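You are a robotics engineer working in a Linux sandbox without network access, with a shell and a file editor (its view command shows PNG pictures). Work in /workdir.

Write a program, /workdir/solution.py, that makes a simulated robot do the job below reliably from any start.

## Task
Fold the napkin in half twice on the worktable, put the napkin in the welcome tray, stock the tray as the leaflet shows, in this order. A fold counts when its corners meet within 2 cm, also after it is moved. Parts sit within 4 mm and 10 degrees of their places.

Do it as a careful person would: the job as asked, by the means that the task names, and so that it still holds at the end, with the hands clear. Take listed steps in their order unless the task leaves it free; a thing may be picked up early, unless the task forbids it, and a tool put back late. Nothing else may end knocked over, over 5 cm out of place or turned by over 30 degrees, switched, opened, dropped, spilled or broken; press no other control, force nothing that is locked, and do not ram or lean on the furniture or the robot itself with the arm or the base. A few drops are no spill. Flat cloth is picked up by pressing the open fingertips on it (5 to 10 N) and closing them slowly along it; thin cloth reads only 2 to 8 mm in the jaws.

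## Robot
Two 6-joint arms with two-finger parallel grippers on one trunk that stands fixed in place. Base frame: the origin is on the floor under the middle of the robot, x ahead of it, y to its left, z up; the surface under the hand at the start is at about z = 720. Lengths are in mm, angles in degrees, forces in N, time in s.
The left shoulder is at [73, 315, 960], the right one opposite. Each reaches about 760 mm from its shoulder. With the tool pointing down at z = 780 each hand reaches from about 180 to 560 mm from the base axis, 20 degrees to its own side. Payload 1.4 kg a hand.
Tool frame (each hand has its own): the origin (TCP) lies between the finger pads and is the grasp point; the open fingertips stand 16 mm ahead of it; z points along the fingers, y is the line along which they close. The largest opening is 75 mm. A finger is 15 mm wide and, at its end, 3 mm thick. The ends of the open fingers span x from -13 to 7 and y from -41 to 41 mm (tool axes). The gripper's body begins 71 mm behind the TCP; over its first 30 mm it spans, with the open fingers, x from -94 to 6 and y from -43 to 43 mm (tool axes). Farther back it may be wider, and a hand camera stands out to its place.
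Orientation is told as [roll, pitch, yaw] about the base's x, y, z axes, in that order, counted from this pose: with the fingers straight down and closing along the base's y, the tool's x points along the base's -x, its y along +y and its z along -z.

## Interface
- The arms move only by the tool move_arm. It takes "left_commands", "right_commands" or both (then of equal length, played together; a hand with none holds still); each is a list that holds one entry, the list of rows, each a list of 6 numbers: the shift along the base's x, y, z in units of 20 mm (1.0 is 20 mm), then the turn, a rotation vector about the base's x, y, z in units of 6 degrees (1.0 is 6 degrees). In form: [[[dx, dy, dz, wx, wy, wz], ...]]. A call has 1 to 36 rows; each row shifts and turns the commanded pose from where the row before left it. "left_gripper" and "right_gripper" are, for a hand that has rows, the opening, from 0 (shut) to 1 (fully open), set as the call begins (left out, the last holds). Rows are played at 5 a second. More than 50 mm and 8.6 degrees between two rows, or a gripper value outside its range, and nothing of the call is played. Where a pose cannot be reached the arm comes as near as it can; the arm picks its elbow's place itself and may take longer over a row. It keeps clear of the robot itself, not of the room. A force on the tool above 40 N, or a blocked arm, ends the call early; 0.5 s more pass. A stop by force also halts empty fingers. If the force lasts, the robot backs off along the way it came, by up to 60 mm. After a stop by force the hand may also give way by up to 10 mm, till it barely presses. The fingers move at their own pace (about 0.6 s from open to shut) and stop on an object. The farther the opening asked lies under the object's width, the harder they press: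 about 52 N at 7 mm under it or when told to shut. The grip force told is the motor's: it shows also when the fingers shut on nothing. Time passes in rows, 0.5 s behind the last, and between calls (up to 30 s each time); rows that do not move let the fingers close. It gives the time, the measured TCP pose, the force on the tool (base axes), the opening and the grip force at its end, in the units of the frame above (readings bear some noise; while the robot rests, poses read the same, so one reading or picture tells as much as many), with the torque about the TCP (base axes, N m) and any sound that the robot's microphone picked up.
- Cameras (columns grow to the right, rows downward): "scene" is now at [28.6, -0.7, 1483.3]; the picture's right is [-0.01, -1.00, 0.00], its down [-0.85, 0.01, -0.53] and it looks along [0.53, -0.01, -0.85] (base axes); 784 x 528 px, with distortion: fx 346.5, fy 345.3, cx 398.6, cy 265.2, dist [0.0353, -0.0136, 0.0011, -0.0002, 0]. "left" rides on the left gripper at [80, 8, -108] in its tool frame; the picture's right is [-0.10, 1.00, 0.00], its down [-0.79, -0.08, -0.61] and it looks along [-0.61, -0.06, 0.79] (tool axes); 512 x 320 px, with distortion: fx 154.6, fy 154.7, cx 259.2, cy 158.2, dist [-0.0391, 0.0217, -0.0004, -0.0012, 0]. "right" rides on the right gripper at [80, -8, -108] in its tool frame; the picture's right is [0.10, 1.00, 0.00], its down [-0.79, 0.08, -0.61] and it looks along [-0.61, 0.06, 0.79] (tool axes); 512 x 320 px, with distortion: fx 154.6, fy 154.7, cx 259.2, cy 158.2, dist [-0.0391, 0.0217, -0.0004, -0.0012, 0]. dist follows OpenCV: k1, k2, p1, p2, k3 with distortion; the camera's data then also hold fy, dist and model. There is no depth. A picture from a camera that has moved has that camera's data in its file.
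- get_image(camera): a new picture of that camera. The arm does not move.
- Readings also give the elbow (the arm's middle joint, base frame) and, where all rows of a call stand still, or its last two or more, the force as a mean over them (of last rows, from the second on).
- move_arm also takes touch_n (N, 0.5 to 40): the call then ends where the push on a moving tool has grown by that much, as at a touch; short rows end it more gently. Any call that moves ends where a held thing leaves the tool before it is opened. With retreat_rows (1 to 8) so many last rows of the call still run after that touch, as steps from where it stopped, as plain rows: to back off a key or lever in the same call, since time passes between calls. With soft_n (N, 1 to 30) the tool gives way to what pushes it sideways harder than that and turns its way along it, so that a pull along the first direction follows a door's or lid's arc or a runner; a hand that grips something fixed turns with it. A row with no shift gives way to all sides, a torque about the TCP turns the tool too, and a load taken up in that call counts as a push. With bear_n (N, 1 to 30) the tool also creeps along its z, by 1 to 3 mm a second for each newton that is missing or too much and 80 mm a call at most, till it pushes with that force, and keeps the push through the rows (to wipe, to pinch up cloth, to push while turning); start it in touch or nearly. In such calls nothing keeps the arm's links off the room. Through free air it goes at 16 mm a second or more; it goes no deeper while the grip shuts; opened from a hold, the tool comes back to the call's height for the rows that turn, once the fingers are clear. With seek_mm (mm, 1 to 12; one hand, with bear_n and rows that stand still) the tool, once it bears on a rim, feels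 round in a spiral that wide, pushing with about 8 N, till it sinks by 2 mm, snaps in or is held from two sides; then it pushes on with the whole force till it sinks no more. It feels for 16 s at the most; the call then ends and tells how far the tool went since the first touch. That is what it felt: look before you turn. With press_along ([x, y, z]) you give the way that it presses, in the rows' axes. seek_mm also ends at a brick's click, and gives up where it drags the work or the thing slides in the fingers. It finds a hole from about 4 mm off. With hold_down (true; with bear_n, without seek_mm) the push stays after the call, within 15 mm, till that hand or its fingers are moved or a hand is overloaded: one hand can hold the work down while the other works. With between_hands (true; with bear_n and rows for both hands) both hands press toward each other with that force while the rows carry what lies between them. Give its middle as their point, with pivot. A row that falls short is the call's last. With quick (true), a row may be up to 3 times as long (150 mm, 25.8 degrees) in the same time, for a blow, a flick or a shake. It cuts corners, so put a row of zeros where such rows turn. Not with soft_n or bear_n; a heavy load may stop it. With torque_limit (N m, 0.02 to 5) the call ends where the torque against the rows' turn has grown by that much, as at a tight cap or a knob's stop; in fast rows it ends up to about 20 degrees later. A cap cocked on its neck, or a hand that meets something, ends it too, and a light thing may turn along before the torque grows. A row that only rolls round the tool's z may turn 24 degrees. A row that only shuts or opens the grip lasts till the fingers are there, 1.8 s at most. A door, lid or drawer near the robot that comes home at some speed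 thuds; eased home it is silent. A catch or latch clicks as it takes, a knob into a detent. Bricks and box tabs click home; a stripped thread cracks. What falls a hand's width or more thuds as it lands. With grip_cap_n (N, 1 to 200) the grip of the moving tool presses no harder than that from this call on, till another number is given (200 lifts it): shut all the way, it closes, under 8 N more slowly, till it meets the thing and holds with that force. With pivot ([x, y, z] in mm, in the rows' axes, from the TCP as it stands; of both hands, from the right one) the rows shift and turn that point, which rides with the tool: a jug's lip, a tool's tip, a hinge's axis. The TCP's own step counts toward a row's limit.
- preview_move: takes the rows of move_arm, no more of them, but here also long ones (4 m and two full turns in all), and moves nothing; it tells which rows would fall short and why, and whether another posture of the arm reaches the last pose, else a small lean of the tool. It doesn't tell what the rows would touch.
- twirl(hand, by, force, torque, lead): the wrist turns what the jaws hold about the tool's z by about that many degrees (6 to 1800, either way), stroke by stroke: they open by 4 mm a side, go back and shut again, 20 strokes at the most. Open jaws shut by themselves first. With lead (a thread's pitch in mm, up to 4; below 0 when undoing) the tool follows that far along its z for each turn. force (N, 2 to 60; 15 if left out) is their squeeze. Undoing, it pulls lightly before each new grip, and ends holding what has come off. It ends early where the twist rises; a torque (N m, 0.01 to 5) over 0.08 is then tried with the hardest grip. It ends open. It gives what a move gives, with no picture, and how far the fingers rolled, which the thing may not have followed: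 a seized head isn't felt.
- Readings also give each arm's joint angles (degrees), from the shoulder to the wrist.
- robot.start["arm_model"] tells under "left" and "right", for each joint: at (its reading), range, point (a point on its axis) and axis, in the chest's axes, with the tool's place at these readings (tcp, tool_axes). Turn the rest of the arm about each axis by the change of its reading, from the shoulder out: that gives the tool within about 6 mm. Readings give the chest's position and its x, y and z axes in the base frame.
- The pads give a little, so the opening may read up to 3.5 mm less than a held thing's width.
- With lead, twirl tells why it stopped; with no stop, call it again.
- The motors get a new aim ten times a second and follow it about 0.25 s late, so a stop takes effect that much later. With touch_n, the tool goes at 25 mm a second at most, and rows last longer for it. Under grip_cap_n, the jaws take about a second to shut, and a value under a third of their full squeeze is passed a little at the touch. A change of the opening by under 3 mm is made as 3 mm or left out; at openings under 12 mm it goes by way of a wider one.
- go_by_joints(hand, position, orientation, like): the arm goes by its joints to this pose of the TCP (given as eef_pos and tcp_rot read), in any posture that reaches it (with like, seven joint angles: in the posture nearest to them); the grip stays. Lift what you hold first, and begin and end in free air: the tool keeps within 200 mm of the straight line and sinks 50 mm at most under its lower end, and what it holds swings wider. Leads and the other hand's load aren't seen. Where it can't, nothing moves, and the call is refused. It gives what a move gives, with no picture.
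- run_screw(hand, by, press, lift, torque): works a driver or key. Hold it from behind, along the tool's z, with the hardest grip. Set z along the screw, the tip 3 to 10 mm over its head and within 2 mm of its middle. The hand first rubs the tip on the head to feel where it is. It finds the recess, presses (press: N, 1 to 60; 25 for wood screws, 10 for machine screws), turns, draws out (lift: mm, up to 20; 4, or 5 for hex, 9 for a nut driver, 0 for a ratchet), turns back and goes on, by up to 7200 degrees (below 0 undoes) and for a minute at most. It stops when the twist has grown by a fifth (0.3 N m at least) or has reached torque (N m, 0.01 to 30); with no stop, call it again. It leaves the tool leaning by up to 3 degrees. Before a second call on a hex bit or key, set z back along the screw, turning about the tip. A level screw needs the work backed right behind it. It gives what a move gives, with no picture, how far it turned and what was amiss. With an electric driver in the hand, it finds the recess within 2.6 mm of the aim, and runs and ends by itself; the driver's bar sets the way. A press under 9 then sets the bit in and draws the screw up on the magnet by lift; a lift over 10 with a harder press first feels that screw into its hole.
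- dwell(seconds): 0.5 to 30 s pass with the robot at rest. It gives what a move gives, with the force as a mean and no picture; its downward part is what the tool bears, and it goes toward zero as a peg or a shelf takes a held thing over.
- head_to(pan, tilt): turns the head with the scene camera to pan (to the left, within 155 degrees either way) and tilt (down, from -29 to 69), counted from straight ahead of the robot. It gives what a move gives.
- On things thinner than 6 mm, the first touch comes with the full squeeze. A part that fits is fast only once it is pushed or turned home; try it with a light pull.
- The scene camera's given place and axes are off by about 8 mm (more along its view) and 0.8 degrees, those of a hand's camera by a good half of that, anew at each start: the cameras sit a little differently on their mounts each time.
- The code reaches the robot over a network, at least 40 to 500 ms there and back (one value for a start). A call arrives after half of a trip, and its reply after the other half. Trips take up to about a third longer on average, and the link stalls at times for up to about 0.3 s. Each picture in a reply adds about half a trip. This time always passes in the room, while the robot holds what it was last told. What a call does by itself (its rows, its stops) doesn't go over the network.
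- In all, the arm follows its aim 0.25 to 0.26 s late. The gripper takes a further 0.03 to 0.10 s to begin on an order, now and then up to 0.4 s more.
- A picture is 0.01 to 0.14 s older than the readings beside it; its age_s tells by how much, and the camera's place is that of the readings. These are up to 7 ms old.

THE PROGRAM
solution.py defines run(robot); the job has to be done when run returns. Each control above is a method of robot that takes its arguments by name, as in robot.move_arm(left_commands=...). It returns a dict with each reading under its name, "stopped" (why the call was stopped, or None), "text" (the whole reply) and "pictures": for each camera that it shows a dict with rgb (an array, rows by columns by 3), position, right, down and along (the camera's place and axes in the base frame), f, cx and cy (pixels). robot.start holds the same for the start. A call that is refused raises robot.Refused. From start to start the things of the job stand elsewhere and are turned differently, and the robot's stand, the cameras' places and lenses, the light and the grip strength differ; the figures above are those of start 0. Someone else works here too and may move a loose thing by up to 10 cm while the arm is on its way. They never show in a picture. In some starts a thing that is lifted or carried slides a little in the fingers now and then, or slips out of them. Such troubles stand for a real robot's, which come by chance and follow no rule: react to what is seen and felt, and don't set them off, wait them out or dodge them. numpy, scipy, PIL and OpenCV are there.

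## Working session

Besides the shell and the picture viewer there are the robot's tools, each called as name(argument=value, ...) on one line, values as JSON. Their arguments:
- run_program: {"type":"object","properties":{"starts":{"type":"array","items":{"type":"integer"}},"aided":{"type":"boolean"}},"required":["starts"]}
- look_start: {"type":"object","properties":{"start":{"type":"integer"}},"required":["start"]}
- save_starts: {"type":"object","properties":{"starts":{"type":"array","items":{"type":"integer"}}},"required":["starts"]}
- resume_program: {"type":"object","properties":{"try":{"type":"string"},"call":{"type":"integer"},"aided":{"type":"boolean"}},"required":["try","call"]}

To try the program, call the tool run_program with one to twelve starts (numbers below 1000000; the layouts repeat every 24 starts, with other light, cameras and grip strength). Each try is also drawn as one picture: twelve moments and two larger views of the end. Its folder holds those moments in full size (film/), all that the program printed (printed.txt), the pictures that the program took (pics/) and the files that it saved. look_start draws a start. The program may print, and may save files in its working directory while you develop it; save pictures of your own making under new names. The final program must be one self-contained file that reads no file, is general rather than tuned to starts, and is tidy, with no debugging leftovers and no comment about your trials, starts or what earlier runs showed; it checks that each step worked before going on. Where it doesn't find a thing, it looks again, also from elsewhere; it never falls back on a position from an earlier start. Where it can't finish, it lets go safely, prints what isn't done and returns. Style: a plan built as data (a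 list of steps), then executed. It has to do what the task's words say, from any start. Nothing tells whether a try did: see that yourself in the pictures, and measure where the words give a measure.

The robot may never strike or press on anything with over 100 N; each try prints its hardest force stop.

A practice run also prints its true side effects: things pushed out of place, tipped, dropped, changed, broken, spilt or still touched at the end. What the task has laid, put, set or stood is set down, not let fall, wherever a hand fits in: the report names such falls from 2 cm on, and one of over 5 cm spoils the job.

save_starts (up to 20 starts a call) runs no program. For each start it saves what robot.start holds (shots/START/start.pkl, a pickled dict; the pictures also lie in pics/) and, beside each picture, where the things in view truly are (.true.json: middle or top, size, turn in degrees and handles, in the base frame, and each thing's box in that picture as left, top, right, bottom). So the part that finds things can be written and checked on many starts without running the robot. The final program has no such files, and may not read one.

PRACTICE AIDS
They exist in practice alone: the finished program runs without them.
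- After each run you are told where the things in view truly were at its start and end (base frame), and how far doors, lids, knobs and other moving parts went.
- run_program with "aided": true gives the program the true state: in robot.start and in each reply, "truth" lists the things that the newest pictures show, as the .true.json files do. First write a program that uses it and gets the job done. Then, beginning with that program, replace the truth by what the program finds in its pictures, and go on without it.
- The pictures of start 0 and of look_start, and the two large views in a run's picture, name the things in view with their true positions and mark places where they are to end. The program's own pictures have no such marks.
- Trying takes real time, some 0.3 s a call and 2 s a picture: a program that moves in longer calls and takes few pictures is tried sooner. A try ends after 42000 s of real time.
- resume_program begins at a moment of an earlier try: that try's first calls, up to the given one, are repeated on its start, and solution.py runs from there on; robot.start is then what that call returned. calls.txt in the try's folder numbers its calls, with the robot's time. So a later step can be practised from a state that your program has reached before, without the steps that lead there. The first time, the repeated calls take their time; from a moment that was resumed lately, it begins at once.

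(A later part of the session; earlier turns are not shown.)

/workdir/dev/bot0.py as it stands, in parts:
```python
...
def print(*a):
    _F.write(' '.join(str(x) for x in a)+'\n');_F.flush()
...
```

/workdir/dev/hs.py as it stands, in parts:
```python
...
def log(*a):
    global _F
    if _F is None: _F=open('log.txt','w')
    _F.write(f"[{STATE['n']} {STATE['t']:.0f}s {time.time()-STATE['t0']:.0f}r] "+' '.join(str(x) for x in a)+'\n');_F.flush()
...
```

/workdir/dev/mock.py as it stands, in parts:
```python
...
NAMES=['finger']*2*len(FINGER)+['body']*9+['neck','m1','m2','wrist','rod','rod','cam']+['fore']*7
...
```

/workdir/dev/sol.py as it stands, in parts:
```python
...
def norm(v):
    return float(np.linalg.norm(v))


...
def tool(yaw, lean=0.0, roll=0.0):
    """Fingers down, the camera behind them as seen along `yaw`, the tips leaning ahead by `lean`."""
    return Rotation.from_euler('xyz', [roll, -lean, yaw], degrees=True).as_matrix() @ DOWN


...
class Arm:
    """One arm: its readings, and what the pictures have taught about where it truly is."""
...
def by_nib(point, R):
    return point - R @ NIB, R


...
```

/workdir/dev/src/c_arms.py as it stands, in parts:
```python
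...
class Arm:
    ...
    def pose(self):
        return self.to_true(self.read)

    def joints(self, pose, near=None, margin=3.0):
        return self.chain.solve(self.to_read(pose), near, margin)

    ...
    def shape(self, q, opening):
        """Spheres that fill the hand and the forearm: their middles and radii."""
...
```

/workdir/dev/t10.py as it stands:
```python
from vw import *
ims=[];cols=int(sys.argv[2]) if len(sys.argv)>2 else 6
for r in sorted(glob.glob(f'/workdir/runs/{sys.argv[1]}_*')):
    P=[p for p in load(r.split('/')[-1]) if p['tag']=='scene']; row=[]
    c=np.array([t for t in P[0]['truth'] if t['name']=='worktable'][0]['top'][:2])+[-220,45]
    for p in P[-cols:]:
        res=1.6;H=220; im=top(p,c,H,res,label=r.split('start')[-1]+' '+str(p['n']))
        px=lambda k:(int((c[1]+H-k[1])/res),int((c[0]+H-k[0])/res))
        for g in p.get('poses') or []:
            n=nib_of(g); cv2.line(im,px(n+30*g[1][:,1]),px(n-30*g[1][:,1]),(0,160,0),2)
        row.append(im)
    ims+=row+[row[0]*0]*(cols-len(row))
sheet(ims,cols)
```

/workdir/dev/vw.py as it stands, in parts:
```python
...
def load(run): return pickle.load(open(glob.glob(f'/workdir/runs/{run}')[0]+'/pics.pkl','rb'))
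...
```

run_program(starts=[0,26,55,86,112,140,8,69], aided=true)

```text
start 0: the program ran to its end; ended at 333 s after 132 calls; force stops 0; side effects: none; picture: runs/016_start0/film.png
truly, at the start (base frame, mm): napkin middle [457.0, 40.0, 742.0], its own corners [[462.0, 38.0, 720.0], [503.0, -40.0, 725.0], [401.0, 6.0, 721.0], [464.0, 132.0, 721.0]], 20% lying open; worktable top [660.0, -5.0, 720.0], turned -90.0 degrees; welcome tray top [536.0, -276.0, 726.0], turned 166.0 degrees; welcome tray middle [521.0, -337.0, 734.0], turned 166.0 degrees; schnapps flask middle [333.0, 363.0, 790.0], turned -149.0 degrees; cranberry jam jar middle [661.0, 262.0, 740.0], turned -86.0 degrees; apricot jam jar middle [267.0, 301.0, 740.0], turned 87.0 degrees; little honey jar middle [602.0, 360.0, 753.0], turned -122.0 degrees; pewter cup middle [539.0, 404.0, 751.0], turned 52.0 degrees; pewter cup middle [424.0, 365.0, 751.0], turned -92.0 degrees; souvenir cow bell middle [422.0, 285.0, 757.0], turned -92.0 degrees; wooden heart middle [410.0, 481.0, 730.0], turned 179.0 degrees; pantry board middle [463.0, 324.0, 724.0], turned -92.0 degrees
truly, at the end (base frame, mm): napkin middle [412.0, 43.0, 723.0], its own corners [[270.0, 184.0, 724.0], [272.0, -78.0, 728.0], [543.0, -110.0, 721.0], [555.0, 178.0, 723.0]], 87% lying open; worktable top [660.0, -5.0, 720.0], turned -90.0 degrees; welcome tray middle [521.0, -337.0, 734.0], turned 166.0 degrees; schnapps flask middle [333.0, 363.0, 790.0], turned -149.0 degrees; cranberry jam jar middle [661.0, 262.0, 740.0], turned -86.0 degrees; apricot jam jar middle [267.0, 301.0, 740.0], turned 87.0 degrees; little honey jar middle [602.0, 360.0, 753.0], turned -122.0 degrees; pewter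 cup middle [424.0, 365.0, 751.0], turned -92.0 degrees; souvenir cow bell middle [422.0, 285.0, 757.0], turned -92.0 degrees; pantry board middle [463.0, 324.0, 724.0], turned -92.0 degrees
EXC n move
    self.follow({arm: arm.along_line(*poses) for arm, poses in ways.items()}, **options)
    ~~~~~~~~~~~^^^^^^^^^^^^^^^^^^^^^^^^^^^^^^^^^^^^^^^^^^^^^^^^^^^^^^^^^^^^^^^^^^^^^^^^^
  File "/workdir/dev/sol.py", line 656, in follow
    raise Trouble(why)
sol.Trouble: a hand fell short of its way

start 26: the program ran to its end; ended at 149 s after 60 calls; force stops 0; side effects: none; picture: runs/016_start26/film.png
truly, at the start (base frame, mm): napkin middle [507.0, 90.0, 742.0], its own corners [[512.0, 88.0, 720.0], [553.0, 10.0, 725.0], [451.0, 56.0, 721.0], [514.0, 182.0, 721.0]], 20% lying open; worktable top [710.0, 45.0, 720.0], turned -90.0 degrees; welcome tray top [589.0, -256.0, 726.0], turned 158.0 degrees; welcome tray middle [565.0, -314.0, 734.0], turned 158.0 degrees; schnapps flask middle [622.0, 447.0, 790.0], turned -78.0 degrees; cranberry jam jar middle [638.0, 369.0, 753.0], turned -78.0 degrees; apricot jam jar middle [387.0, 305.0, 753.0], turned -1.0 degrees; little honey jar middle [565.0, 354.0, 753.0], turned -78.0 degrees; pewter cup middle [501.0, 464.0, 751.0], turned 85.0 degrees; pewter cup middle [429.0, 436.0, 751.0], turned -13.0 degrees; souvenir cow bell middle [446.0, 292.0, 757.0], turned 97.0 degrees; wooden heart middle [394.0, 359.0, 759.0], turned -172.0 degrees; pantry board middle [522.0, 386.0, 724.0], turned -78.0 degrees
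truly, at the end (base frame, mm): napkin middle [473.0, 82.0, 723.0], its own corners [[618.0, 216.0, 721.0], [608.0, -69.0, 721.0], [354.0, -36.0, 742.0], [335.0, 225.0, 726.0]], 87% lying open; worktable top [710.0, 45.0, 720.0], turned -90.0 degrees; welcome tray top [589.0, -256.0, 726.0], turned 158.0 degrees; welcome tray middle [565.0, -314.0, 734.0], turned 158.0 degrees; schnapps flask middle [622.0, 447.0, 790.0], turned -78.0 degrees; cranberry jam jar middle [638.0, 369.0, 753.0], turned -78.0 degrees; apricot jam jar middle [387.0, 305.0, 753.0], turned -1.0 degrees; little honey jar middle [565.0, 354.0, 753.0], turned -78.0 degrees; pewter cup middle [501.0, 464.0, 751.0], turned 85.0 degrees; pewter cup middle [429.0, 436.0, 751.0], turned -13.0 degrees; souvenir cow bell middle [446.0, 292.0, 757.0], turned 97.0 degrees; wooden heart middle [394.0, 359.0, 759.0], turned -172.0 degrees; welcome tray leaflet middle [830.0, 137.0, 853.0], turned -84.0 degrees; pantry board middle [522.0, 386.0, 724.0], turned -78.0 degrees
EXC n move
    self.follow({arm: arm.along_line(*poses) for arm, poses in ways.items()}, **options)
    ~~~~~~~~~~~^^^^^^^^^^^^^^^^^^^^^^^^^^^^^^^^^^^^^^^^^^^^^^^^^^^^^^^^^^^^^^^^^^^^^^^^^
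  File "/workdir/dev/sol.py", line 656, in follow
    raise Trouble(why)
sol.Trouble: a hand fell short of its way

start 55: the program ran to its end; ended at 391 s after 150 calls; force stops 0; side effects: none; picture: runs/016_start55/film.png
truly, at the start (base frame, mm): napkin middle [507.0, -110.0, 742.0], its own corners [[512.0, -112.0, 720.0], [553.0, -190.0, 725.0], [451.0, -144.0, 721.0], [514.0, -18.0, 721.0]], 20% lying open; worktable top [710.0, -155.0, 720.0], turned -90.0 degrees; welcome tray top [506.0, -583.0, 726.0], turned -81.0 degrees; welcome tray middle [568.0, -573.0, 734.0], turned -81.0 degrees; schnapps flask middle [639.0, 242.0, 790.0], turned -35.0 degrees; cranberry jam jar middle [654.0, 165.0, 753.0], turned 92.0 degrees; apricot jam jar middle [378.0, 53.0, 740.0], turned 176.0 degrees; little honey jar middle [547.0, 137.0, 753.0], turned -92.0 degrees; pewter cup middle [408.0, 206.0, 751.0], turned 5.0 degrees; pewter cup middle [549.0, 315.0, 736.0], turned 173.0 degrees; souvenir cow bell middle [472.0, 140.0, 757.0], turned -92.0 degrees; wooden heart middle [413.0, 261.0, 759.0], turned 108.0 degrees
truly, at the end (base frame, mm): napkin middle [503.0, -117.0, 726.0], its own corners [[643.0, -250.0, 724.0], [419.0, -243.0, 721.0], [357.0, 9.0, 721.0], [579.0, -82.0, 722.0]], 69% lying open; worktable top [710.0, -155.0, 720.0], turned -90.0 degrees; welcome tray top [506.0, -583.0, 726.0], turned -81.0 degrees; welcome tray middle [568.0, -573.0, 734.0], turned -81.0 degrees; schnapps flask middle [639.0, 242.0, 790.0], turned -35.0 degrees; cranberry jam jar middle [654.0, 165.0, 753.0], turned 92.0 degrees; apricot jam jar middle [378.0, 53.0, 740.0], turned 176.0 degrees; pewter cup middle [549.0, 315.0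, 736.0], turned 173.0 degrees; welcome tray leaflet middle [836.0, -97.0, 853.0], turned -84.0 degrees; pantry board middle [513.0, 178.0, 724.0], turned -92.0 degrees

start 86: the program ran to its end; ended at 330 s after 128 calls; force stops 0; side effects: none; picture: runs/016_start86/film.png
truly, at the start (base frame, mm): napkin middle [407.0, 90.0, 742.0], its own corners [[412.0, 88.0, 720.0], [453.0, 10.0, 725.0], [351.0, 56.0, 721.0], [414.0, 182.0, 721.0]], 20% lying open; worktable top [610.0, 45.0, 720.0], turned -90.0 degrees; welcome tray top [616.0, -349.0, 726.0], turned 78.0 degrees; welcome tray middle [554.0, -336.0, 734.0], turned 78.0 degrees; schnapps flask middle [561.0, 532.0, 740.0], turned -4.0 degrees; cranberry jam jar middle [539.0, 293.0, 753.0], turned -7.0 degrees; apricot jam jar middle [273.0, 306.0, 753.0], turned 5.0 degrees; little honey jar middle [439.0, 336.0, 753.0], turned -92.0 degrees; pewter cup middle [518.0, 502.0, 736.0], turned 0.0 degrees; pewter cup middle [367.0, 419.0, 751.0], turned -92.0 degrees; souvenir cow bell middle [265.0, 375.0, 757.0], turned -2.0 degrees; wooden heart middle [297.0, 422.0, 759.0], turned -92.0 degrees; pantry board middle [405.0, 378.0, 724.0], turned -92.0 degrees
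truly, at the end (base frame, mm): napkin middle [374.0, 19.0, 722.0], its own corners [[521.0, 161.0, 721.0], [514.0, -127.0, 721.0], [228.0, -119.0, 728.0], [236.0, 159.0, 733.0]], 92% lying open; worktable top [610.0, 45.0, 720.0], turned -90.0 degrees; welcome tray middle [554.0, -336.0, 734.0], turned 78.0 degrees; cranberry jam jar middle [539.0, 293.0, 753.0], turned -7.0 degrees; apricot jam jar middle [273.0, 306.0, 753.0], turned 5.0 degrees; little honey jar middle [439.0, 336.0, 753.0], turned -92.0 degrees; souvenir cow bell middle [265.0, 375.0, 757.0], turned -2.0 degrees; pantry board middle [405.0, 378.0, 724.0], turned -92.0 degrees
EXC n move
    self.follow({arm: arm.along_line(*poses) for arm, poses in ways.items()}, **options)
    ~~~~~~~~~~~^^^^^^^^^^^^^^^^^^^^^^^^^^^^^^^^^^^^^^^^^^^^^^^^^^^^^^^^^^^^^^^^^^^^^^^^^
  File "/workdir/dev/sol.py", line 656, in follow
    raise Trouble(why)
sol.Trouble: a hand fell short of its way

start 112: the program ran to its end; ended at 512 s after 164 calls; force stops 1, the hardest at 45 N; side effects: none; picture: runs/016_start112/film.png
truly, at the start (base frame, mm): napkin middle [407.0, 40.0, 742.0], its own corners [[412.0, 38.0, 720.0], [453.0, -40.0, 725.0], [351.0, 6.0, 721.0], [414.0, 132.0, 721.0]], 20% lying open; worktable top [610.0, -5.0, 720.0], turned -90.0 degrees; welcome tray top [545.0, -390.0, 726.0], turned 104.0 degrees; welcome tray middle [483.0, -405.0, 734.0], turned 104.0 degrees; schnapps flask middle [539.0, 496.0, 740.0], turned 2.0 degrees; cranberry jam jar middle [551.0, 266.0, 753.0], turned 166.0 degrees; apricot jam jar middle [261.0, 265.0, 753.0], turned -21.0 degrees; little honey jar middle [445.0, 290.0, 753.0], turned -90.0 degrees; pewter cup middle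 [278.0, 411.0, 751.0], turned 143.0 degrees; pewter cup middle [370.0, 370.0, 751.0], turned -90.0 degrees; souvenir cow bell middle [370.0, 290.0, 757.0], turned -90.0 degrees; wooden heart middle [267.0, 329.0, 759.0], turned -140.0 degrees; pantry board middle [410.0, 330.0, 724.0], turned -90.0 degrees; welcome tray leaflet middle [719.0, 55.0, 853.0], turned -87.0 degrees
truly, at the end (base frame, mm): napkin middle [418.0, 5.0, 727.0], its own corners [[363.0, -137.0, 721.0], [309.0, 117.0, 721.0], [527.0, 77.0, 729.0], [541.0, -92.0, 721.0]], 67% lying open; worktable top [610.0, -5.0, 720.0], turned -90.0 degrees; welcome tray top [545.0, -390.0, 726.0], turned 104.0 degrees; welcome tray middle [483.0, -405.0, 734.0], turned 104.0 degrees; schnapps flask middle [539.0, 496.0, 740.0], turned 2.0 degrees; cranberry jam jar middle [551.0, 266.0, 753.0], turned 166.0 degrees; apricot jam jar middle [261.0, 265.0, 753.0], turned -21.0 degrees; little honey jar middle [445.0, 290.0, 753.0], turned -90.0 degrees; pewter cup middle [278.0, 411.0, 751.0], turned 143.0 degrees; souvenir cow bell middle [370.0, 290.0, 757.0], turned -90.0 degrees; wooden heart middle [267.0, 329.0, 759.0], turned -140.0 degrees; welcome tray leaflet middle [719.0, 55.0, 853.0], turned -87.0 degrees; pantry board middle [410.0, 330.0, 724.0], turned -90.0 degrees

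start 140: the program ran to its end; ended at 442 s after 149 calls; force stops 0; side effects: none; picture: runs/016_start140/film.png
truly, at the start (base frame, mm): napkin middle [507.0, -110.0, 742.0], its own corners [[512.0, -112.0, 720.0], [553.0, -190.0, 725.0], [451.0, -144.0, 721.0], [514.0, -18.0, 721.0]], 20% lying open; worktable top [710.0, -155.0, 720.0], turned -90.0 degrees; welcome tray top [565.0, -354.0, 726.0], turned 177.0 degrees; welcome tray middle [562.0, -417.0, 734.0], turned 177.0 degrees; schnapps flask middle [637.0, 217.0, 790.0], turned -96.0 degrees; cranberry jam jar middle [645.0, 45.0, 740.0], turned 170.0 degrees; apricot jam jar middle [401.0, 195.0, 753.0], turned -173.0 degrees; little honey jar middle [554.0, 145.0, 753.0], turned -96.0 degrees; pewter cup middle [561.0, 312.0, 736.0], turned -4.0 degrees; pewter cup middle [487.0, 232.0, 751.0], turned -96.0 degrees; souvenir cow bell middle [479.0, 153.0, 757.0], turned -96.0 degrees; wooden heart middle [435.0, 268.0, 759.0], turned -135.0 degrees; pantry board middle [523.0, 189.0, 724.0], turned -96.0 degrees
truly, at the end (base frame, mm): napkin middle [712.0, -83.0, 739.0], its own corners [[658.0, -61.0, 721.0], [755.0, -112.0, 723.0], [630.0, -125.0, 731.0], [750.0, -30.0, 780.0]], 18% lying open; worktable top [710.0, -155.0, 720.0], turned -90.0 degrees; welcome tray top [565.0, -354.0, 726.0], turned 177.0 degrees; welcome tray middle [562.0, -417.0, 734.0], turned 177.0 degrees; schnapps flask middle [637.0, 217.0, 790.0], turned -96.0 degrees; cranberry jam jar middle [678.0, 40.0, 740.0], turned -9.0 degrees; apricot jam jar middle [402.0, 195.0, 753.0], turned -173.0 degrees; little honey jar middle [554.0, 145.0, 753.0], turned -96.0 degrees; pewter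 cup middle [561.0, 312.0, 736.0], turned -4.0 degrees; pewter cup middle [488.0, 232.0, 751.0], turned -96.0 degrees; souvenir cow bell middle [480.0, 153.0, 757.0], turned -96.0 degrees; wooden heart middle [435.0, 268.0, 759.0], turned -135.0 degrees

start 8: the program ran to its end; ended at 459 s after 166 calls; force stops 0; side effects: none; picture: runs/016_start8/film.png
truly, at the start (base frame, mm): napkin middle [457.0, -110.0, 742.0], its own corners [[462.0, -112.0, 720.0], [503.0, -190.0, 725.0], [401.0, -144.0, 721.0], [464.0, -18.0, 721.0]], 20% lying open; worktable top [660.0, -155.0, 720.0], turned -90.0 degrees; welcome tray top [424.0, -521.0, 726.0], turned -109.0 degrees; welcome tray middle [484.0, -542.0, 734.0], turned -109.0 degrees; schnapps flask middle [545.0, 251.0, 790.0], turned -126.0 degrees; cranberry jam jar middle [601.0, 118.0, 753.0], turned 89.0 degrees; apricot jam jar middle [313.0, 124.0, 753.0], turned -146.0 degrees; little honey jar middle [595.0, 184.0, 753.0], turned -83.0 degrees; pewter cup middle [263.0, 209.0, 736.0], turned -89.0 degrees; pewter cup middle [462.0, 259.0, 751.0], turned -26.0 degrees; souvenir cow bell middle [420.0, 140.0, 757.0], turned -90.0 degrees; wooden heart middle [370.0, 313.0, 730.0], turned 179.0 degrees; pantry board middle [460.0, 180.0, 724.0], turned -90.0 degrees
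truly, at the end (base frame, mm): napkin middle [417.0, -66.0, 723.0], its own corners [[276.0, 72.0, 721.0], [283.0, -208.0, 729.0], [561.0, -210.0, 724.0], [548.0, 73.0, 733.0]], 91% lying open; worktable top [660.0, -155.0, 720.0], turned -90.0 degrees; welcome tray middle [484.0, -542.0, 734.0], turned -109.0 degrees; schnapps flask middle [545.0, 251.0, 790.0], turned -126.0 degrees; cranberry jam jar middle [601.0, 118.0, 753.0], turned 89.0 degrees; apricot jam jar middle [313.0, 124.0, 753.0], turned -146.0 degrees; little honey jar middle [595.0, 184.0, 753.0], turned -83.0 degrees; pewter cup middle [263.0, 209.0, 736.0], turned -89.0 degrees; pewter cup middle [462.0, 259.0, 751.0], turned -26.0 degrees; souvenir cow bell middle [420.0, 140.0, 757.0], turned -90.0 degrees; pantry board middle [460.0, 180.0, 724.0], turned -90.0 degrees

start 69: the program ran to its end; ended at 209 s after 85 calls; force stops 0; side effects: welcome napkin is still touched; picture: runs/016_start69/film.png
truly, at the start (base frame, mm): napkin middle [457.0, 90.0, 742.0], its own corners [[462.0, 88.0, 720.0], [503.0, 10.0, 725.0], [401.0, 56.0, 721.0], [464.0, 182.0, 721.0]], 20% lying open; worktable top [660.0, 45.0, 720.0], turned -90.0 degrees; welcome tray top [414.0, -233.0, 726.0], turned -84.0 degrees; welcome tray middle [476.0, -227.0, 734.0], turned -84.0 degrees; schnapps flask middle [650.0, 537.0, 740.0], turned -29.0 degrees; cranberry jam jar middle [659.0, 307.0, 740.0], turned 88.0 degrees; apricot jam jar middle [350.0, 340.0, 753.0], turned -90.0 degrees; little honey jar middle [495.0, 340.0, 753.0], turned -90.0 degrees; pewter cup middle [505.0, 513.0, 736.0], turned -2.0 degrees; pewter cup middle [420.0, 420.0, 751.0], turned -90.0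 degrees; souvenir cow bell middle [420.0, 340.0, 757.0], turned -90.0 degrees; wooden heart middle [328.0, 401.0, 759.0], turned -170.0 degrees; pantry board middle [460.0, 380.0, 724.0], turned -90.0 degrees
truly, at the end (base frame, mm): napkin middle [350.0, 131.0, 728.0], its own corners [[522.0, 94.0, 732.0], [262.0, -2.0, 727.0], [326.0, 170.0, 721.0], [418.0, 240.0, 730.0]], 51% lying open; worktable top [660.0, 45.0, 720.0], turned -90.0 degrees; welcome tray top [414.0, -233.0, 726.0], turned -84.0 degrees; welcome tray middle [476.0, -227.0, 734.0], turned -84.0 degrees; cranberry jam jar middle [659.0, 307.0, 740.0], turned 88.0 degrees; apricot jam jar middle [350.0, 340.0, 753.0], turned -90.0 degrees; pewter cup middle [420.0, 420.0, 751.0], turned -90.0 degrees; souvenir cow bell middle [420.0, 340.0, 757.0], turned -90.0 degrees; wooden heart middle [328.0, 401.0, 759.0], turned -170.0 degrees; pantry board middle [460.0, 380.0, 724.0], turned -90.0 degrees
EXC n move
    self.follow({arm: arm.along_line(*poses) for arm, poses in ways.items()}, **options)
    ~~~~~~~~~~~^^^^^^^^^^^^^^^^^^^^^^^^^^^^^^^^^^^^^^^^^^^^^^^^^^^^^^^^^^^^^^^^^^^^^^^^^
  File "/workdir/dev/sol.py", line 656, in follow
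    raise Trouble(why)
sol.Trouble: a hand fell short of its way
```

```bash
cd /workdir; for s in 0 26 55 86 112 140 8 69; do echo "== $s"; grep -E "SEE|TROUBLE|!|stopped" runs/016_start$s/log.txt | sed -E 's/ [0-9]+s [0-9]+r//; s/approached as far as the arm can//; s/the commanded pose is now the measured one//; s/sides.*true/true/' | cut -c1-150; done; cd dev; python t10.py 016 8
```

```text
== 0
[15] SEE spread area 0.2 true 0.2 [88, 141, 112, 94, 69, 176]
[38] SEE spread area 0.6 true 0.56 [260, 234, 137, 272, 136, 331]
[57] SEE spread area 0.28 true 0.34 [125, 207, 140, 218, 15, 328]
[78] SEE spread area 0.57 true 0.55 [260, 230, 180, 272, 88, 320]
[98] SEE spread area 0.78 true 0.78 [239, 277, 233, 259, 382, 326]
[117] SEE spread area 0.88 true 0.89 [285, 263, 272, 272, 401, 371]
[131]    ! right hand out of reach, : row 1 (row 1: the arm would meet the other arm; short by 30.0 mm and 3.0 degrees)
[131] TROUBLE a hand fell short of its way [30.4, 30.0]
[132]    ! right hand out of reach, : row 1 (row 1: the arm would meet the other arm; short by 4.0 mm and 0.0 degrees)
    c=w.see_cloth(); STATE['pics'][-1]['cloth']=c; log('SEE',tag,'area',round(c.area/NAPKIN**2,2),'true',truth('napkin')['lies_open'],gaps()); return 
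== 26
[15] SEE spread area 0.2 true 0.2 [88, 141, 112, 94, 69, 176]
[36] SEE spread area 0.54 true 0.54 [252, 286, 105, 158, 295, 301]
[56] SEE spread area 0.87 true 0.87 [285, 262, 256, 283, 365, 401]
[59] TROUBLE the right hand cannot reach [588. -47. 745.] [49.7, 49.9]
[60]    ! right hand out of reach, : row 3 (row 3: the arm can't take that pose from this posture; short by 12.0 mm and 1.0 degrees)
    c=w.see_cloth(); STATE['pics'][-1]['cloth']=c; log('SEE',tag,'area',round(c.area/NAPKIN**2,2),'true',truth('napkin')['lies_open'],gaps()); return 
== 55
[15] SEE spread area 0.2 true 0.2 [88, 141, 112, 94, 69, 176]
[36] SEE spread area 0.38 true 0.38 [95, 226, 33, 205, 71, 258]
[54] SEE spread area 0.7 true 0.7 [263, 197, 218, 201, 385, 195]
[74] SEE spread area 0.56 true 0.58 [279, 58, 279, 207, 166, 251]
[87] TROUBLE the napkin is not in the fingers [30.4, 30.1]
[91] SEE spread area 0.54 true 0.56 [280, 36, 273, 188, 166, 250]
[108] SEE spread area 0.57 true 0.58 [288, 45, 277, 222, 184, 266]
[111] TROUBLE the left hand cannot reach [495. -73. 746.] [49.6, 50.2]
[114] SEE spread area 0.57 true 0.58 [288, 45, 277, 222, 184, 266]
[133] SEE spread area 0.57 true 0.58 [291, 43, 280, 216, 179, 269]
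== 86
[15] SEE spread area 0.2 true 0.2 [88, 141, 112, 94, 69, 176]
[38] SEE spread area 0.47 true 0.48 [240, 288, 113, 93, 250, 309]
[55] SEE spread area 0.87 true 0.87 [289, 264, 281, 259, 393, 379]
[74] SEE spread area 0.93 true 0.92 [273, 290, 293, 267, 409, 385]
[93] SEE spread area 0.91 true 0.9 [293, 269, 284, 274, 408, 384]
[112] SEE spread area 0.94 true 0.94 [269, 292, 282, 285, 409, 389]
[127]    ! left hand out of reach, : row 1 (row 1: the arm would meet the other arm; short by 19.0 mm and 2.0 degrees)
[127]    ! right hand out of reach, : row 1 (row 1: the arm would meet the other arm; short by 19.0 mm and 2.0 degrees)
[127] TROUBLE a hand fell short of its way [30.2, 30.0]
[128]    ! left hand out of reach, : row 1 (row 1: the arm would meet the other arm; short by 4.0 mm and 0.0 degrees)
[128]    ! right hand out of reach, : row 1 (row 1: the arm would meet the other arm; short by 20.0 mm and 1.0 degrees)
    c=w.see_cloth(); STATE['pics'][-1]['cloth']=c; log('SEE',tag,'area',round(c.area/NAPKIN**2,2),'true',truth('napkin')['lies_open'],gaps()); return 
== 112
[15] SEE spread area 0.2 true 0.2 [88, 141, 112, 94, 69, 176]
[39] SEE spread area 0.74 true 0.73 [278, 268, 289, 99, 253, 369]
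[57] SEE spread area 0.47 true 0.48 [271, 112, 278, 188, 76, 321]
[59]    ! left hand out of reach, : row 20 (row 20: the arm would meet the other arm; short by 20.0 mm and 0.0 degrees)
[59] TROUBLE a hand fell short of its way [50.2, 49.7]
[63] SEE spread area 0.47 true 0.48 [271, 112, 278, 188, 76, 321]
[86] SEE spread area 0.54 true 0.54 [280, 126, 175, 245, 265, 285]
[107] SEE spread area 0.44 true 0.45 [262, 213, 171, 272, 325, 43]
[116]    stopped stopped in row 1 (left hand): the force on the tool passed its limit at 45 N (the readings are from after the stop); 
[128] SEE spread area 0.47 true 0.47 [269, 183, 93, 266, 313, 234]
[145]    ! right hand out of reach, : row 1 (row 1: the arm can't take that pose from this posture; short by 11.0 mm and 1.0 degrees)
[145] TROUBLE a hand fell short of its way [30.0, 30.0]
[148] SEE spread area 0.51 true 0.5 [262, 190, 112, 220, 311, 235]
== 140
[15] SEE spread area 0.2 true 0.2 [88, 141, 112, 94, 69, 176]
[37] SEE spread area 0.34 true 0.39 [119, 241, 38, 189, 105, 275]
[60] SEE spread area 0.42 true 0.44 [267, 202, 225, 129, 80, 313]
[81] SEE spread area 0.33 true 0.34 [131, 244, 153, 193, 66, 292]
[100] SEE spread area 0.35 true 0.33 [113, 239, 141, 182, 72, 267]
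[113] TROUBLE the napkin is not in the fingers [30.0, 30.3]
[116] SEE spread area 0.34 true 0.32 [106, 243, 140, 199, 64, 275]
[132] SEE spread area 0.35 true 0.35 [200, 178, 154, 135, 47, 319]
[147] TROUBLE the hands would meet [30.4, 29.6]
[149] SEE spread area 0.27 true 0.18 [110, 153, 126, 97, 70, 82]
[149] TROUBLE the napkin offers no place to take it by [30.4, 29.6]
== 8
[15] SEE spread area 0.2 true 0.2 [88, 141, 112, 94, 69, 176]
[38] SEE spread area 0.28 true 0.31 [119, 225, 212, 259, 94, 320]
[60] SEE spread area 0.61 true 0.52 [294, 147, 262, 224, 84, 328]
[74] TROUBLE the napkin is not in the fingers [29.8, 30.0]
[77] SEE spread area 0.59 true 0.51 [289, 153, 258, 229, 82, 331]
[95] SEE spread area 0.92 true 0.91 [270, 286, 283, 279, 401, 389]
[114] SEE spread area 0.94 true 0.95 [294, 269, 292, 277, 404, 396]
[134] SEE spread area 0.92 true 0.92 [279, 288, 283, 270, 403, 389]
[153] SEE spread area 0.93 true 0.93 [297, 272, 280, 279, 410, 387]
== 69
[15] SEE spread area 0.19 true 0.2 [88, 141, 112, 94, 69, 176]
[31] SEE spread area 0.39 true 0.39 [57, 120, 223, 286, 175, 326]
[47] TROUBLE the left hand cannot reach [306. 177. 725.] [30.4, 30.2]
[50] SEE spread area 0.25 true 0.2 [86, 52, 168, 132, 83, 219]
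[63] TROUBLE the napkin is not in the fingers [30.0, 30.0]
[66] SEE spread area 0.19 true 0.23 [85, 56, 152, 132, 78, 208]
[81]    ! left hand out of reach, : row 27 (row 27: the arm would meet the other arm; short by 10.0 mm and 1.0 degrees)
[82]    ! left hand out of reach, : row 1 (row 1: the arm would meet the other arm; short by 20.0 mm and 1.0 degrees)
[82]    ! right hand out of reach, : row 1 (row 1: the arm would meet the other arm; short by 20.0 mm and 1.0 degrees)
[84]    ! left hand out of reach, : row 1 (row 1: the arm would meet the other arm; short by 10.0 mm and 1.0 degrees)
[84]    ! right hand out of reach, : row 1 (row 1: the arm would meet the other arm; short by 11.0 mm and 1.0 degrees)
[84]    stopped stopped in row 1 (left hand): the arm was blocked (arm near the other arm); 
[84] TROUBLE stopped in row 1 (left hand): the arm was blocked (arm near the other arm);  [30.0, 30.0]
[85]    ! right hand out of reach, : row 1 (row 1: the arm would meet the other arm; short by 7.0 mm and 0.0 degrees)
    c=w.see_cloth(); STATE['pics'][-1]['cloth']=c; log('SEE',tag,'area',round(c.area/NAPKIN**2,2),'true',truth('napkin')['lies_open'],gaps()); return 
```

View /workdir/dev/a.png

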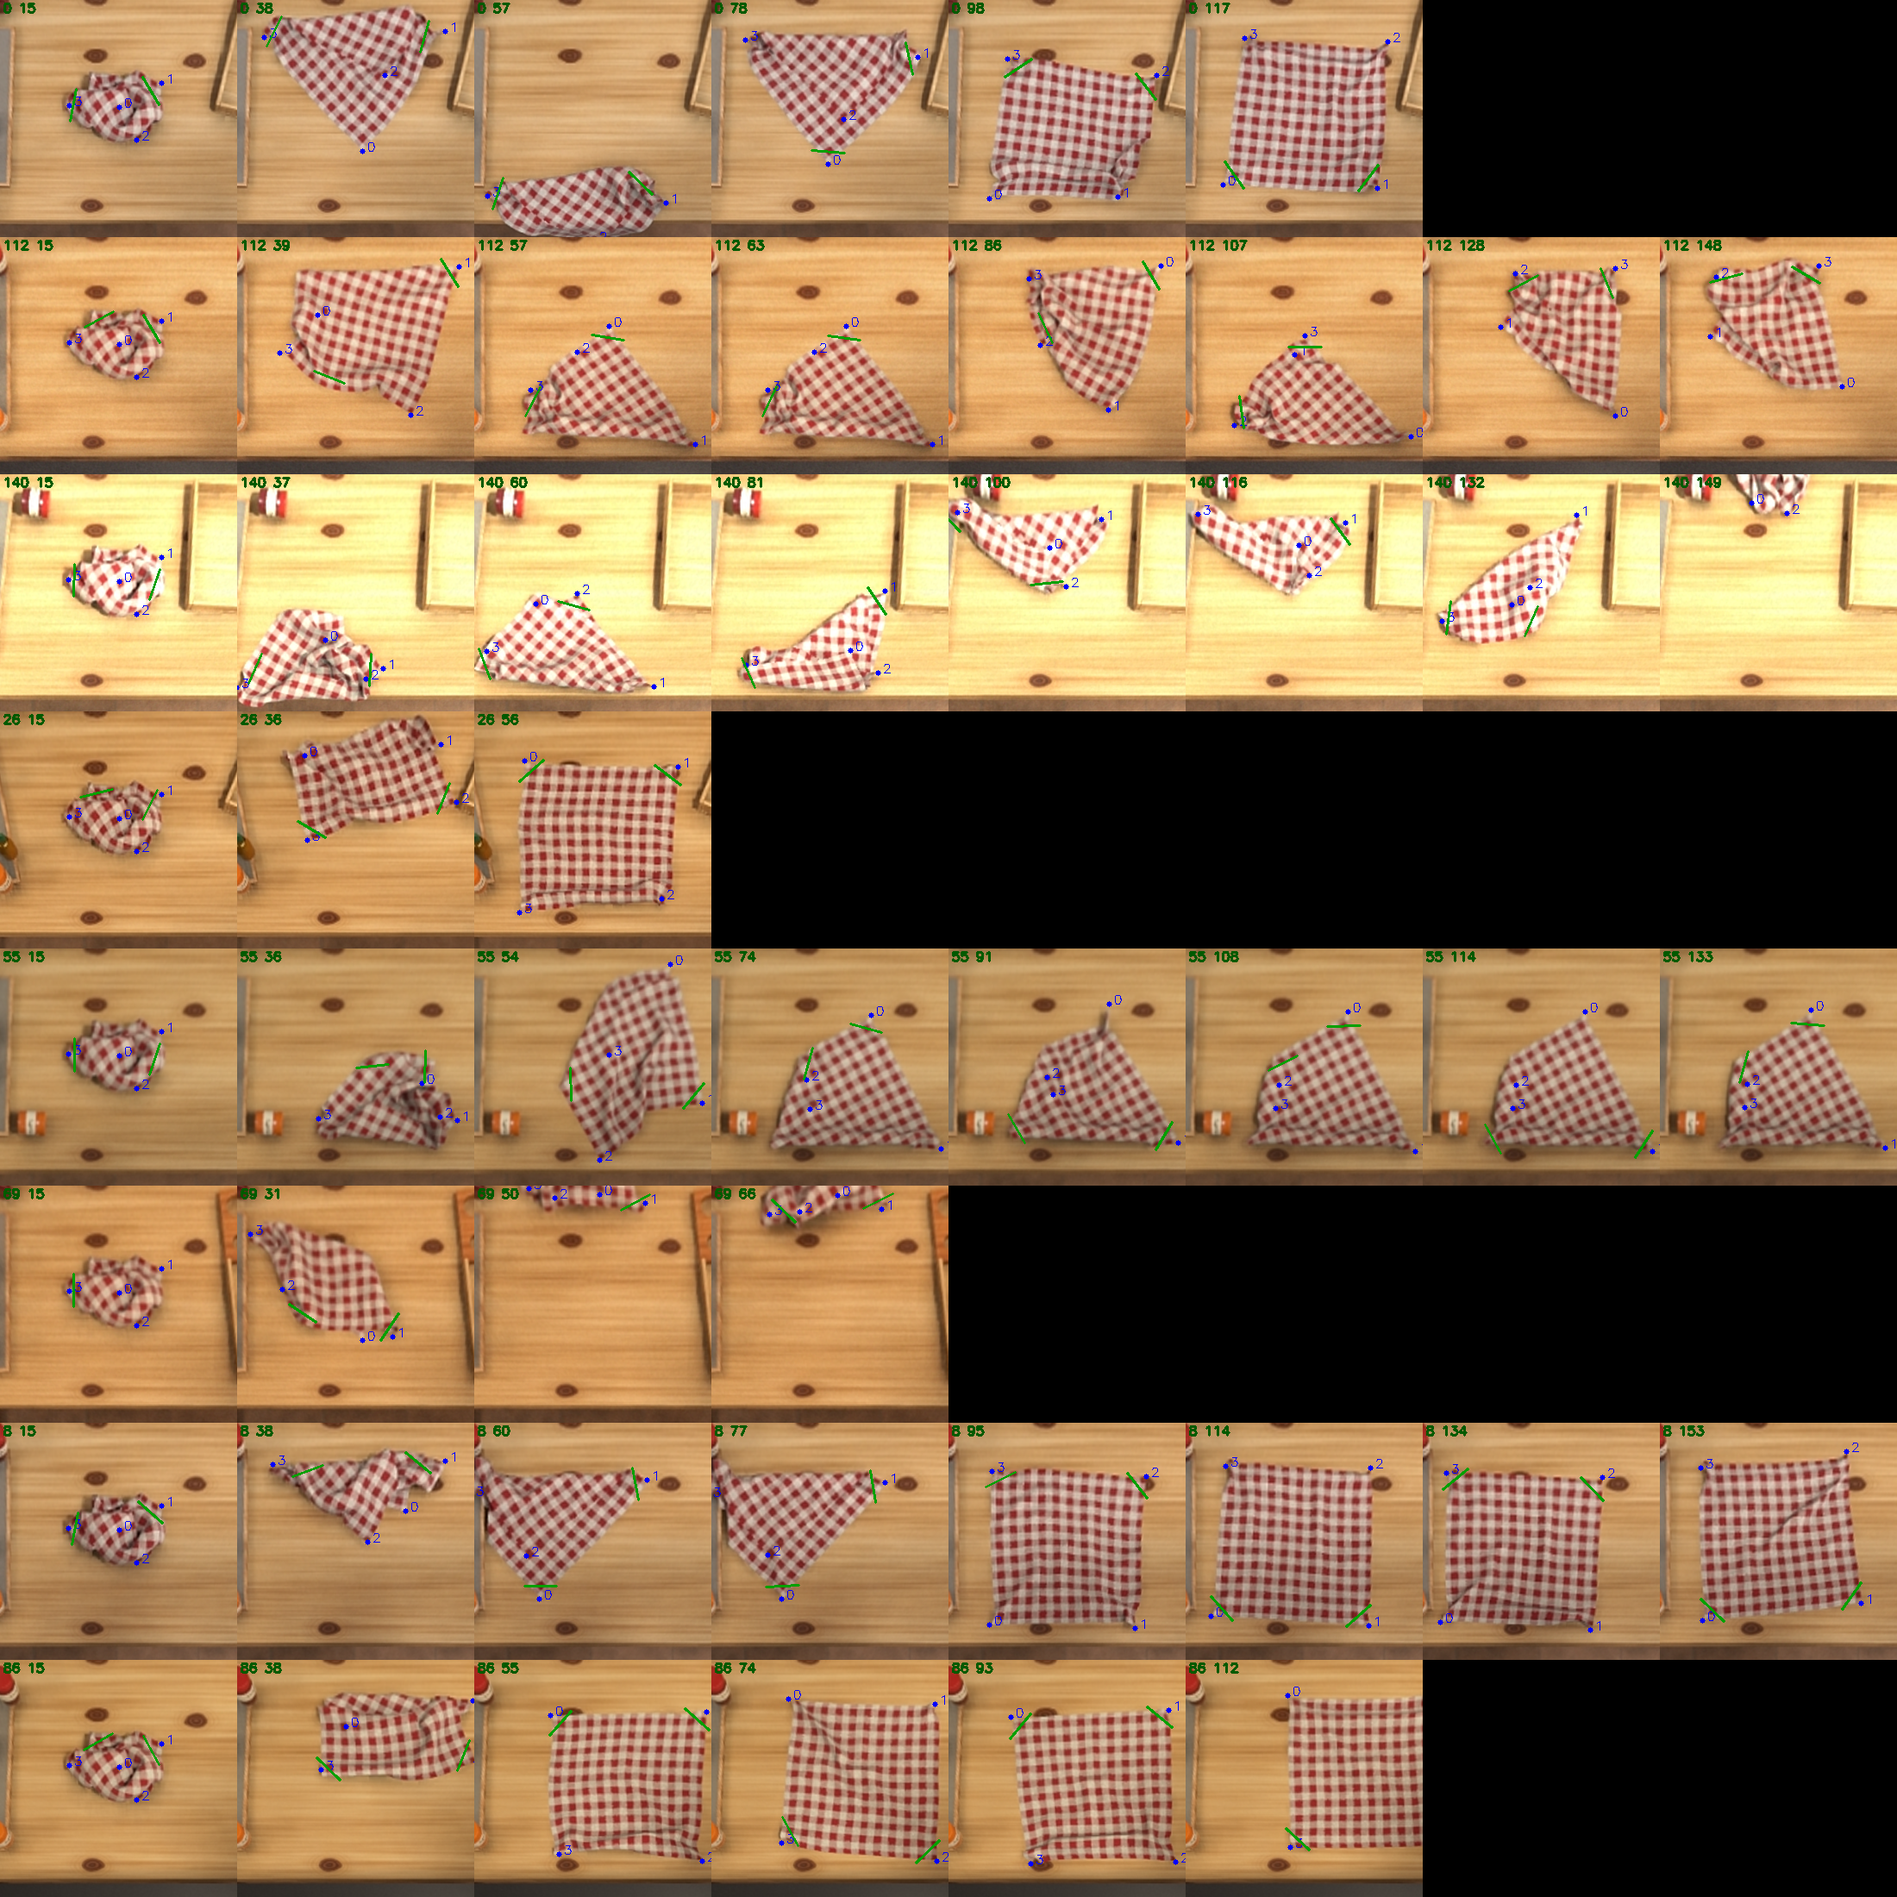

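```bash
cd /workdir
f(){ grep -E "^\[($2) " runs/016_start$1/log.txt | grep -v -E "NAP|look" | sed -E 's/ [0-9]+s [0-9]+r//; s/array//g; s/  +/ /g' | cut -c1-210; echo; }
f 86 "112|12[0-7]"; f 112 "107|11[0-6]"; f 55 "74|8[0-7]"; f 8 "60|6[5-9]|7[0-4]"; f 140 "100|10[5-9]|11[0-3]"
```

```text
[112] SEE spread area 0.94 sides [275. 279. 274. 289.] true 0.94 [269, 292, 282, 285, 409, 389]
[112] PLAN [(([277., 103., 720.]), -43, 0), (([ 282., -158., 720.]), 49, 0)]
[120] grip left 2.4 10.5N nib [279.9 93.7 717.6] [-43.9 1.1 -0.6] F [-0.5 0.3 17.3] right 1.9 52.2N nib [ 289.5 -147.8 719.2] [48.9 1.1 0.7] F [-2.1 -0.1 18.2]
[123] hang l open 2.2 nib [ 335.6 119.1 1063.1] r open 1.9 nib [ 340.8 -125.3 1062.9]
[125] down l open 2.2 nib [255.1 138.6 722.6] r open 1.9 nib [257.3 -99.7 723.8]
[126] grip left 30.2 0.0N nib [251.9 143.4 721.8] [-44.2 -5.6 -0.8] F [-0.3 -0.7 1.8] right 30.0 0.0N nib [ 253.3 -105.1 723.2] [48.4 -5.5 -0.1] F [-0.4 -0.2 1.9]
[127] ! left hand out of reach, approached as far as the arm can: row 1 (row 1: the arm would meet the other arm; short by 19.0 mm and 2.0 degrees)
[127] ! right hand out of reach, approached as far as the arm can: row 1 (row 1: the arm would meet the other arm; short by 19.0 mm and 2.0 degrees)
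[127] TROUBLE a hand fell short of its way [30.2, 30.0]

[107] SEE spread area 0.44 sides [158. 285. 230. 125.] true 0.45 [262, 213, 171, 272, 325, 43]
[107] PLAN [(([285., 156., 720.]), -82, 15), (([406., 38., 720.]), 1, 0)]
[115] pressed l open 49.1 nib [282.6 159.1 719.1] r open 49.7 nib [407.2 42.4 720. ]
[116] stopped stopped in row 1 (left hand): the force on the tool passed its limit at 45 N (the readings are from after the stop); the commanded pose is now the measured one
[116] grip left 14.0 0.2N nib [285. 157.3 719.9] [-80.3 14.8 -0.4] F [ 1.5 -1.5 -0.2] right 12.2 0.1N nib [407. 41. 720.9] [1. 0.1 0.6] F [-1.4 0.7 2.1]

[74] SEE spread area 0.56 sides [303. 265. 105. 201.] true 0.58 [279, 58, 279, 207, 166, 251]
[74] PLAN [(([496., -71., 720.]), -106, 35), (([ 562., -177., 720.]), -15, 10)]
[83] pressed l open 49.9 nib [497.8 -75. 720.4] r open 49.8 nib [ 560.8 -176.2 719.1]
[84] grip left 0.6 0.7N nib [502.1 -79.3 720.8] [-107.2 37.2 1.9] F [-0.2 0.1 5.8] right 1.9 55.5N nib [ 566.5 -175.3 719.4] [-14.5 10.7 -0.1] F [-0.1 -0.7 9.6]
[86] grip left 30.4 0.1N nib [497.1 -73.6 744.7] [-106. 36.3 0.1] F [-2.4 1.2 -1.9] right 30.1 0.1N nib [ 558. -177.9 738.6] [-14.5 8.5 -1.2] F [-1.6 -0.3 -2. ]
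[87] TROUBLE the napkin is not in the fingers [30.4, 30.1]

[60] SEE spread area 0.61 sides [305. 275. 37. 271.] true 0.52 [294, 147, 262, 224, 84, 328]
[60] PLAN [(([356., -13., 720.]), 0, 0), (([ 546., -189., 720.]), 100, 0)]
[69] pressed l open 50.2 nib [358.8 -13. 717.8] r open 49.9 nib [ 550.7 -189.1 717.5]
[70] grip left 1.7 50.2N nib [361.1 -16.9 717.8] [ 0.3 0.3 -1. ] F [-2.1 2.5 7.5] right 1.9 2.1N nib [ 552.4 -189.5 717.1] [100.4 -0.7 -1.2] F [-3.9 -1. 6.1]
[73] grip left 29.8 0.0N nib [357.7 -11.1 743.7] [0.5 0.1 0.6] F [ 1.6 -0.7 -1.9] right 30.0 0.0N nib [ 544.7 -196. 747.1] [99.8 0.4 0.6] F [ 3.3 1.6 -0.8]
[74] TROUBLE the napkin is not in the fingers [29.8, 30.0]

[100] SEE spread area 0.35 sides [132. 233. 108. 171.] true 0.33 [113, 239, 141, 182, 72, 267]
[100] PLAN [(([625., 110., 720.]), -45, 30), (([507., -72., 720.]), 6, 5)]
[108] pressed l open 49.9 nib [628.9 110.6 722.9] r open 49.8 nib [511.6 -69.9 723.8]
[109] grip left 0.0 35.9N nib [637.2 111.9 722.6] [-43.6 32.1 0.5] F [-10. 3.4 7. ] right 3.4 16.9N nib [516. -57.6 723.9] [6.1 7.2 2.6] F [-7.8 -2.6 9.2]
[112] grip left 30.0 0.1N nib [627. 110. 741.4] [-46.8 26.1 13.2] F [0.2 0.3 0.7] right 30.3 0.0N nib [509.5 -78.5 745. ] [5.6 9.6 2.3] F [ 3.7 2.2 -1.5]
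[113] TROUBLE the napkin is not in the fingers [30.0, 30.3]
```

```bash
cd /workdir/dev; cat > t17.py <<'E'
from vw import *
from mock import NAMES
import re
for s,n in ((86,126),(0,130),(69,83),(8,165),(86,89),(26,52)):
    t=open(f'../runs/016_start{s}/log.txt').read(); L=[l for l in t.split('\n') if 'grip left' in l and int(l[1:].split()[0])<=n][-1]
    V=[np.array(x.split(),float) for x in re.findall(r'\[([-\d. ]+)\]',L)]; st=pickle.load(open(f'/workdir/shots/{s%24}/start.pkl','rb'))
    P=load(f'016_start{s}'); out=[]
    for frame in('true','read'):
        S=[]
        for h,(nib,y) in zip(('left','right'),(V[0:2],V[3:5])):
            a=Arm(h,st); pose=by_nib(nib,tool(*y)); p=min([p for p in P if p['tag']==h],key=lambda p:norm(p['pose'][0]-pose[0]))
            if frame=='read': pose=pose[0]-p['pose'][0]+p['read'][0],p['read'][1]@p['pose'][1].T@pose[1]
            S.append(a.shape(a.joints(pose,margin=0),30))
        D=np.linalg.norm(S[0][0][:,None]-S[1][0][None],axis=-1)-S[0][1][:,None]-S[1][1][None]; j=np.unravel_index(D.argmin(),D.shape); out+=[frame,NAMES[j[0]],NAMES[j[1]],D.min().round()]
    print(s,L[:5],V[0],V[1],V[3],V[4],*out)
E
python t17.py; ls ../runs/016_start86/film | tail -3
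```

```text
86 [126  [251.9 143.4 721.8] [-44.2  -5.6  -0.8] [ 253.3 -105.1  723.2] [48.4 -5.5 -0.1] true m1 m1 39.0 read body body 33.0
0 [130  [301.6 171.7 726.3] [-53.2  -0.6   0.3] [301.7 -66.  725.3] [52.5 -0.1  0.1] true body body 36.0 read body body 31.0
69 [83 2 [295.5 196.9 724.9] [-49.   -1.   -0.8] [286.2  -0.5 729.4] [18.9 -1.   0.2] true body body 34.0 read body body 37.0
8 [165  [299.4  52.7 721.5] [-49.   -0.7   0.5] [ 303.3 -191.6  724.8] [47.8 -0.2  0.2] true body body 48.0 read body body 49.0
86 [89 2 [253.3 148.8 723.5] [-53.5  -0.9   0.3] [ 250.4 -100.1  722.7] [52.2 -1.   0.6] true body body 47.0 read body body 41.0
26 [52 1 [355.7 206.6 726.8] [-44.7   0.7  -0.4] [357.4 -43.7 724.2] [55.2  0.6  0. ] true body body 57.0 read body body 56.0
09_241s.png
10_289s.png
11_330s.png
```

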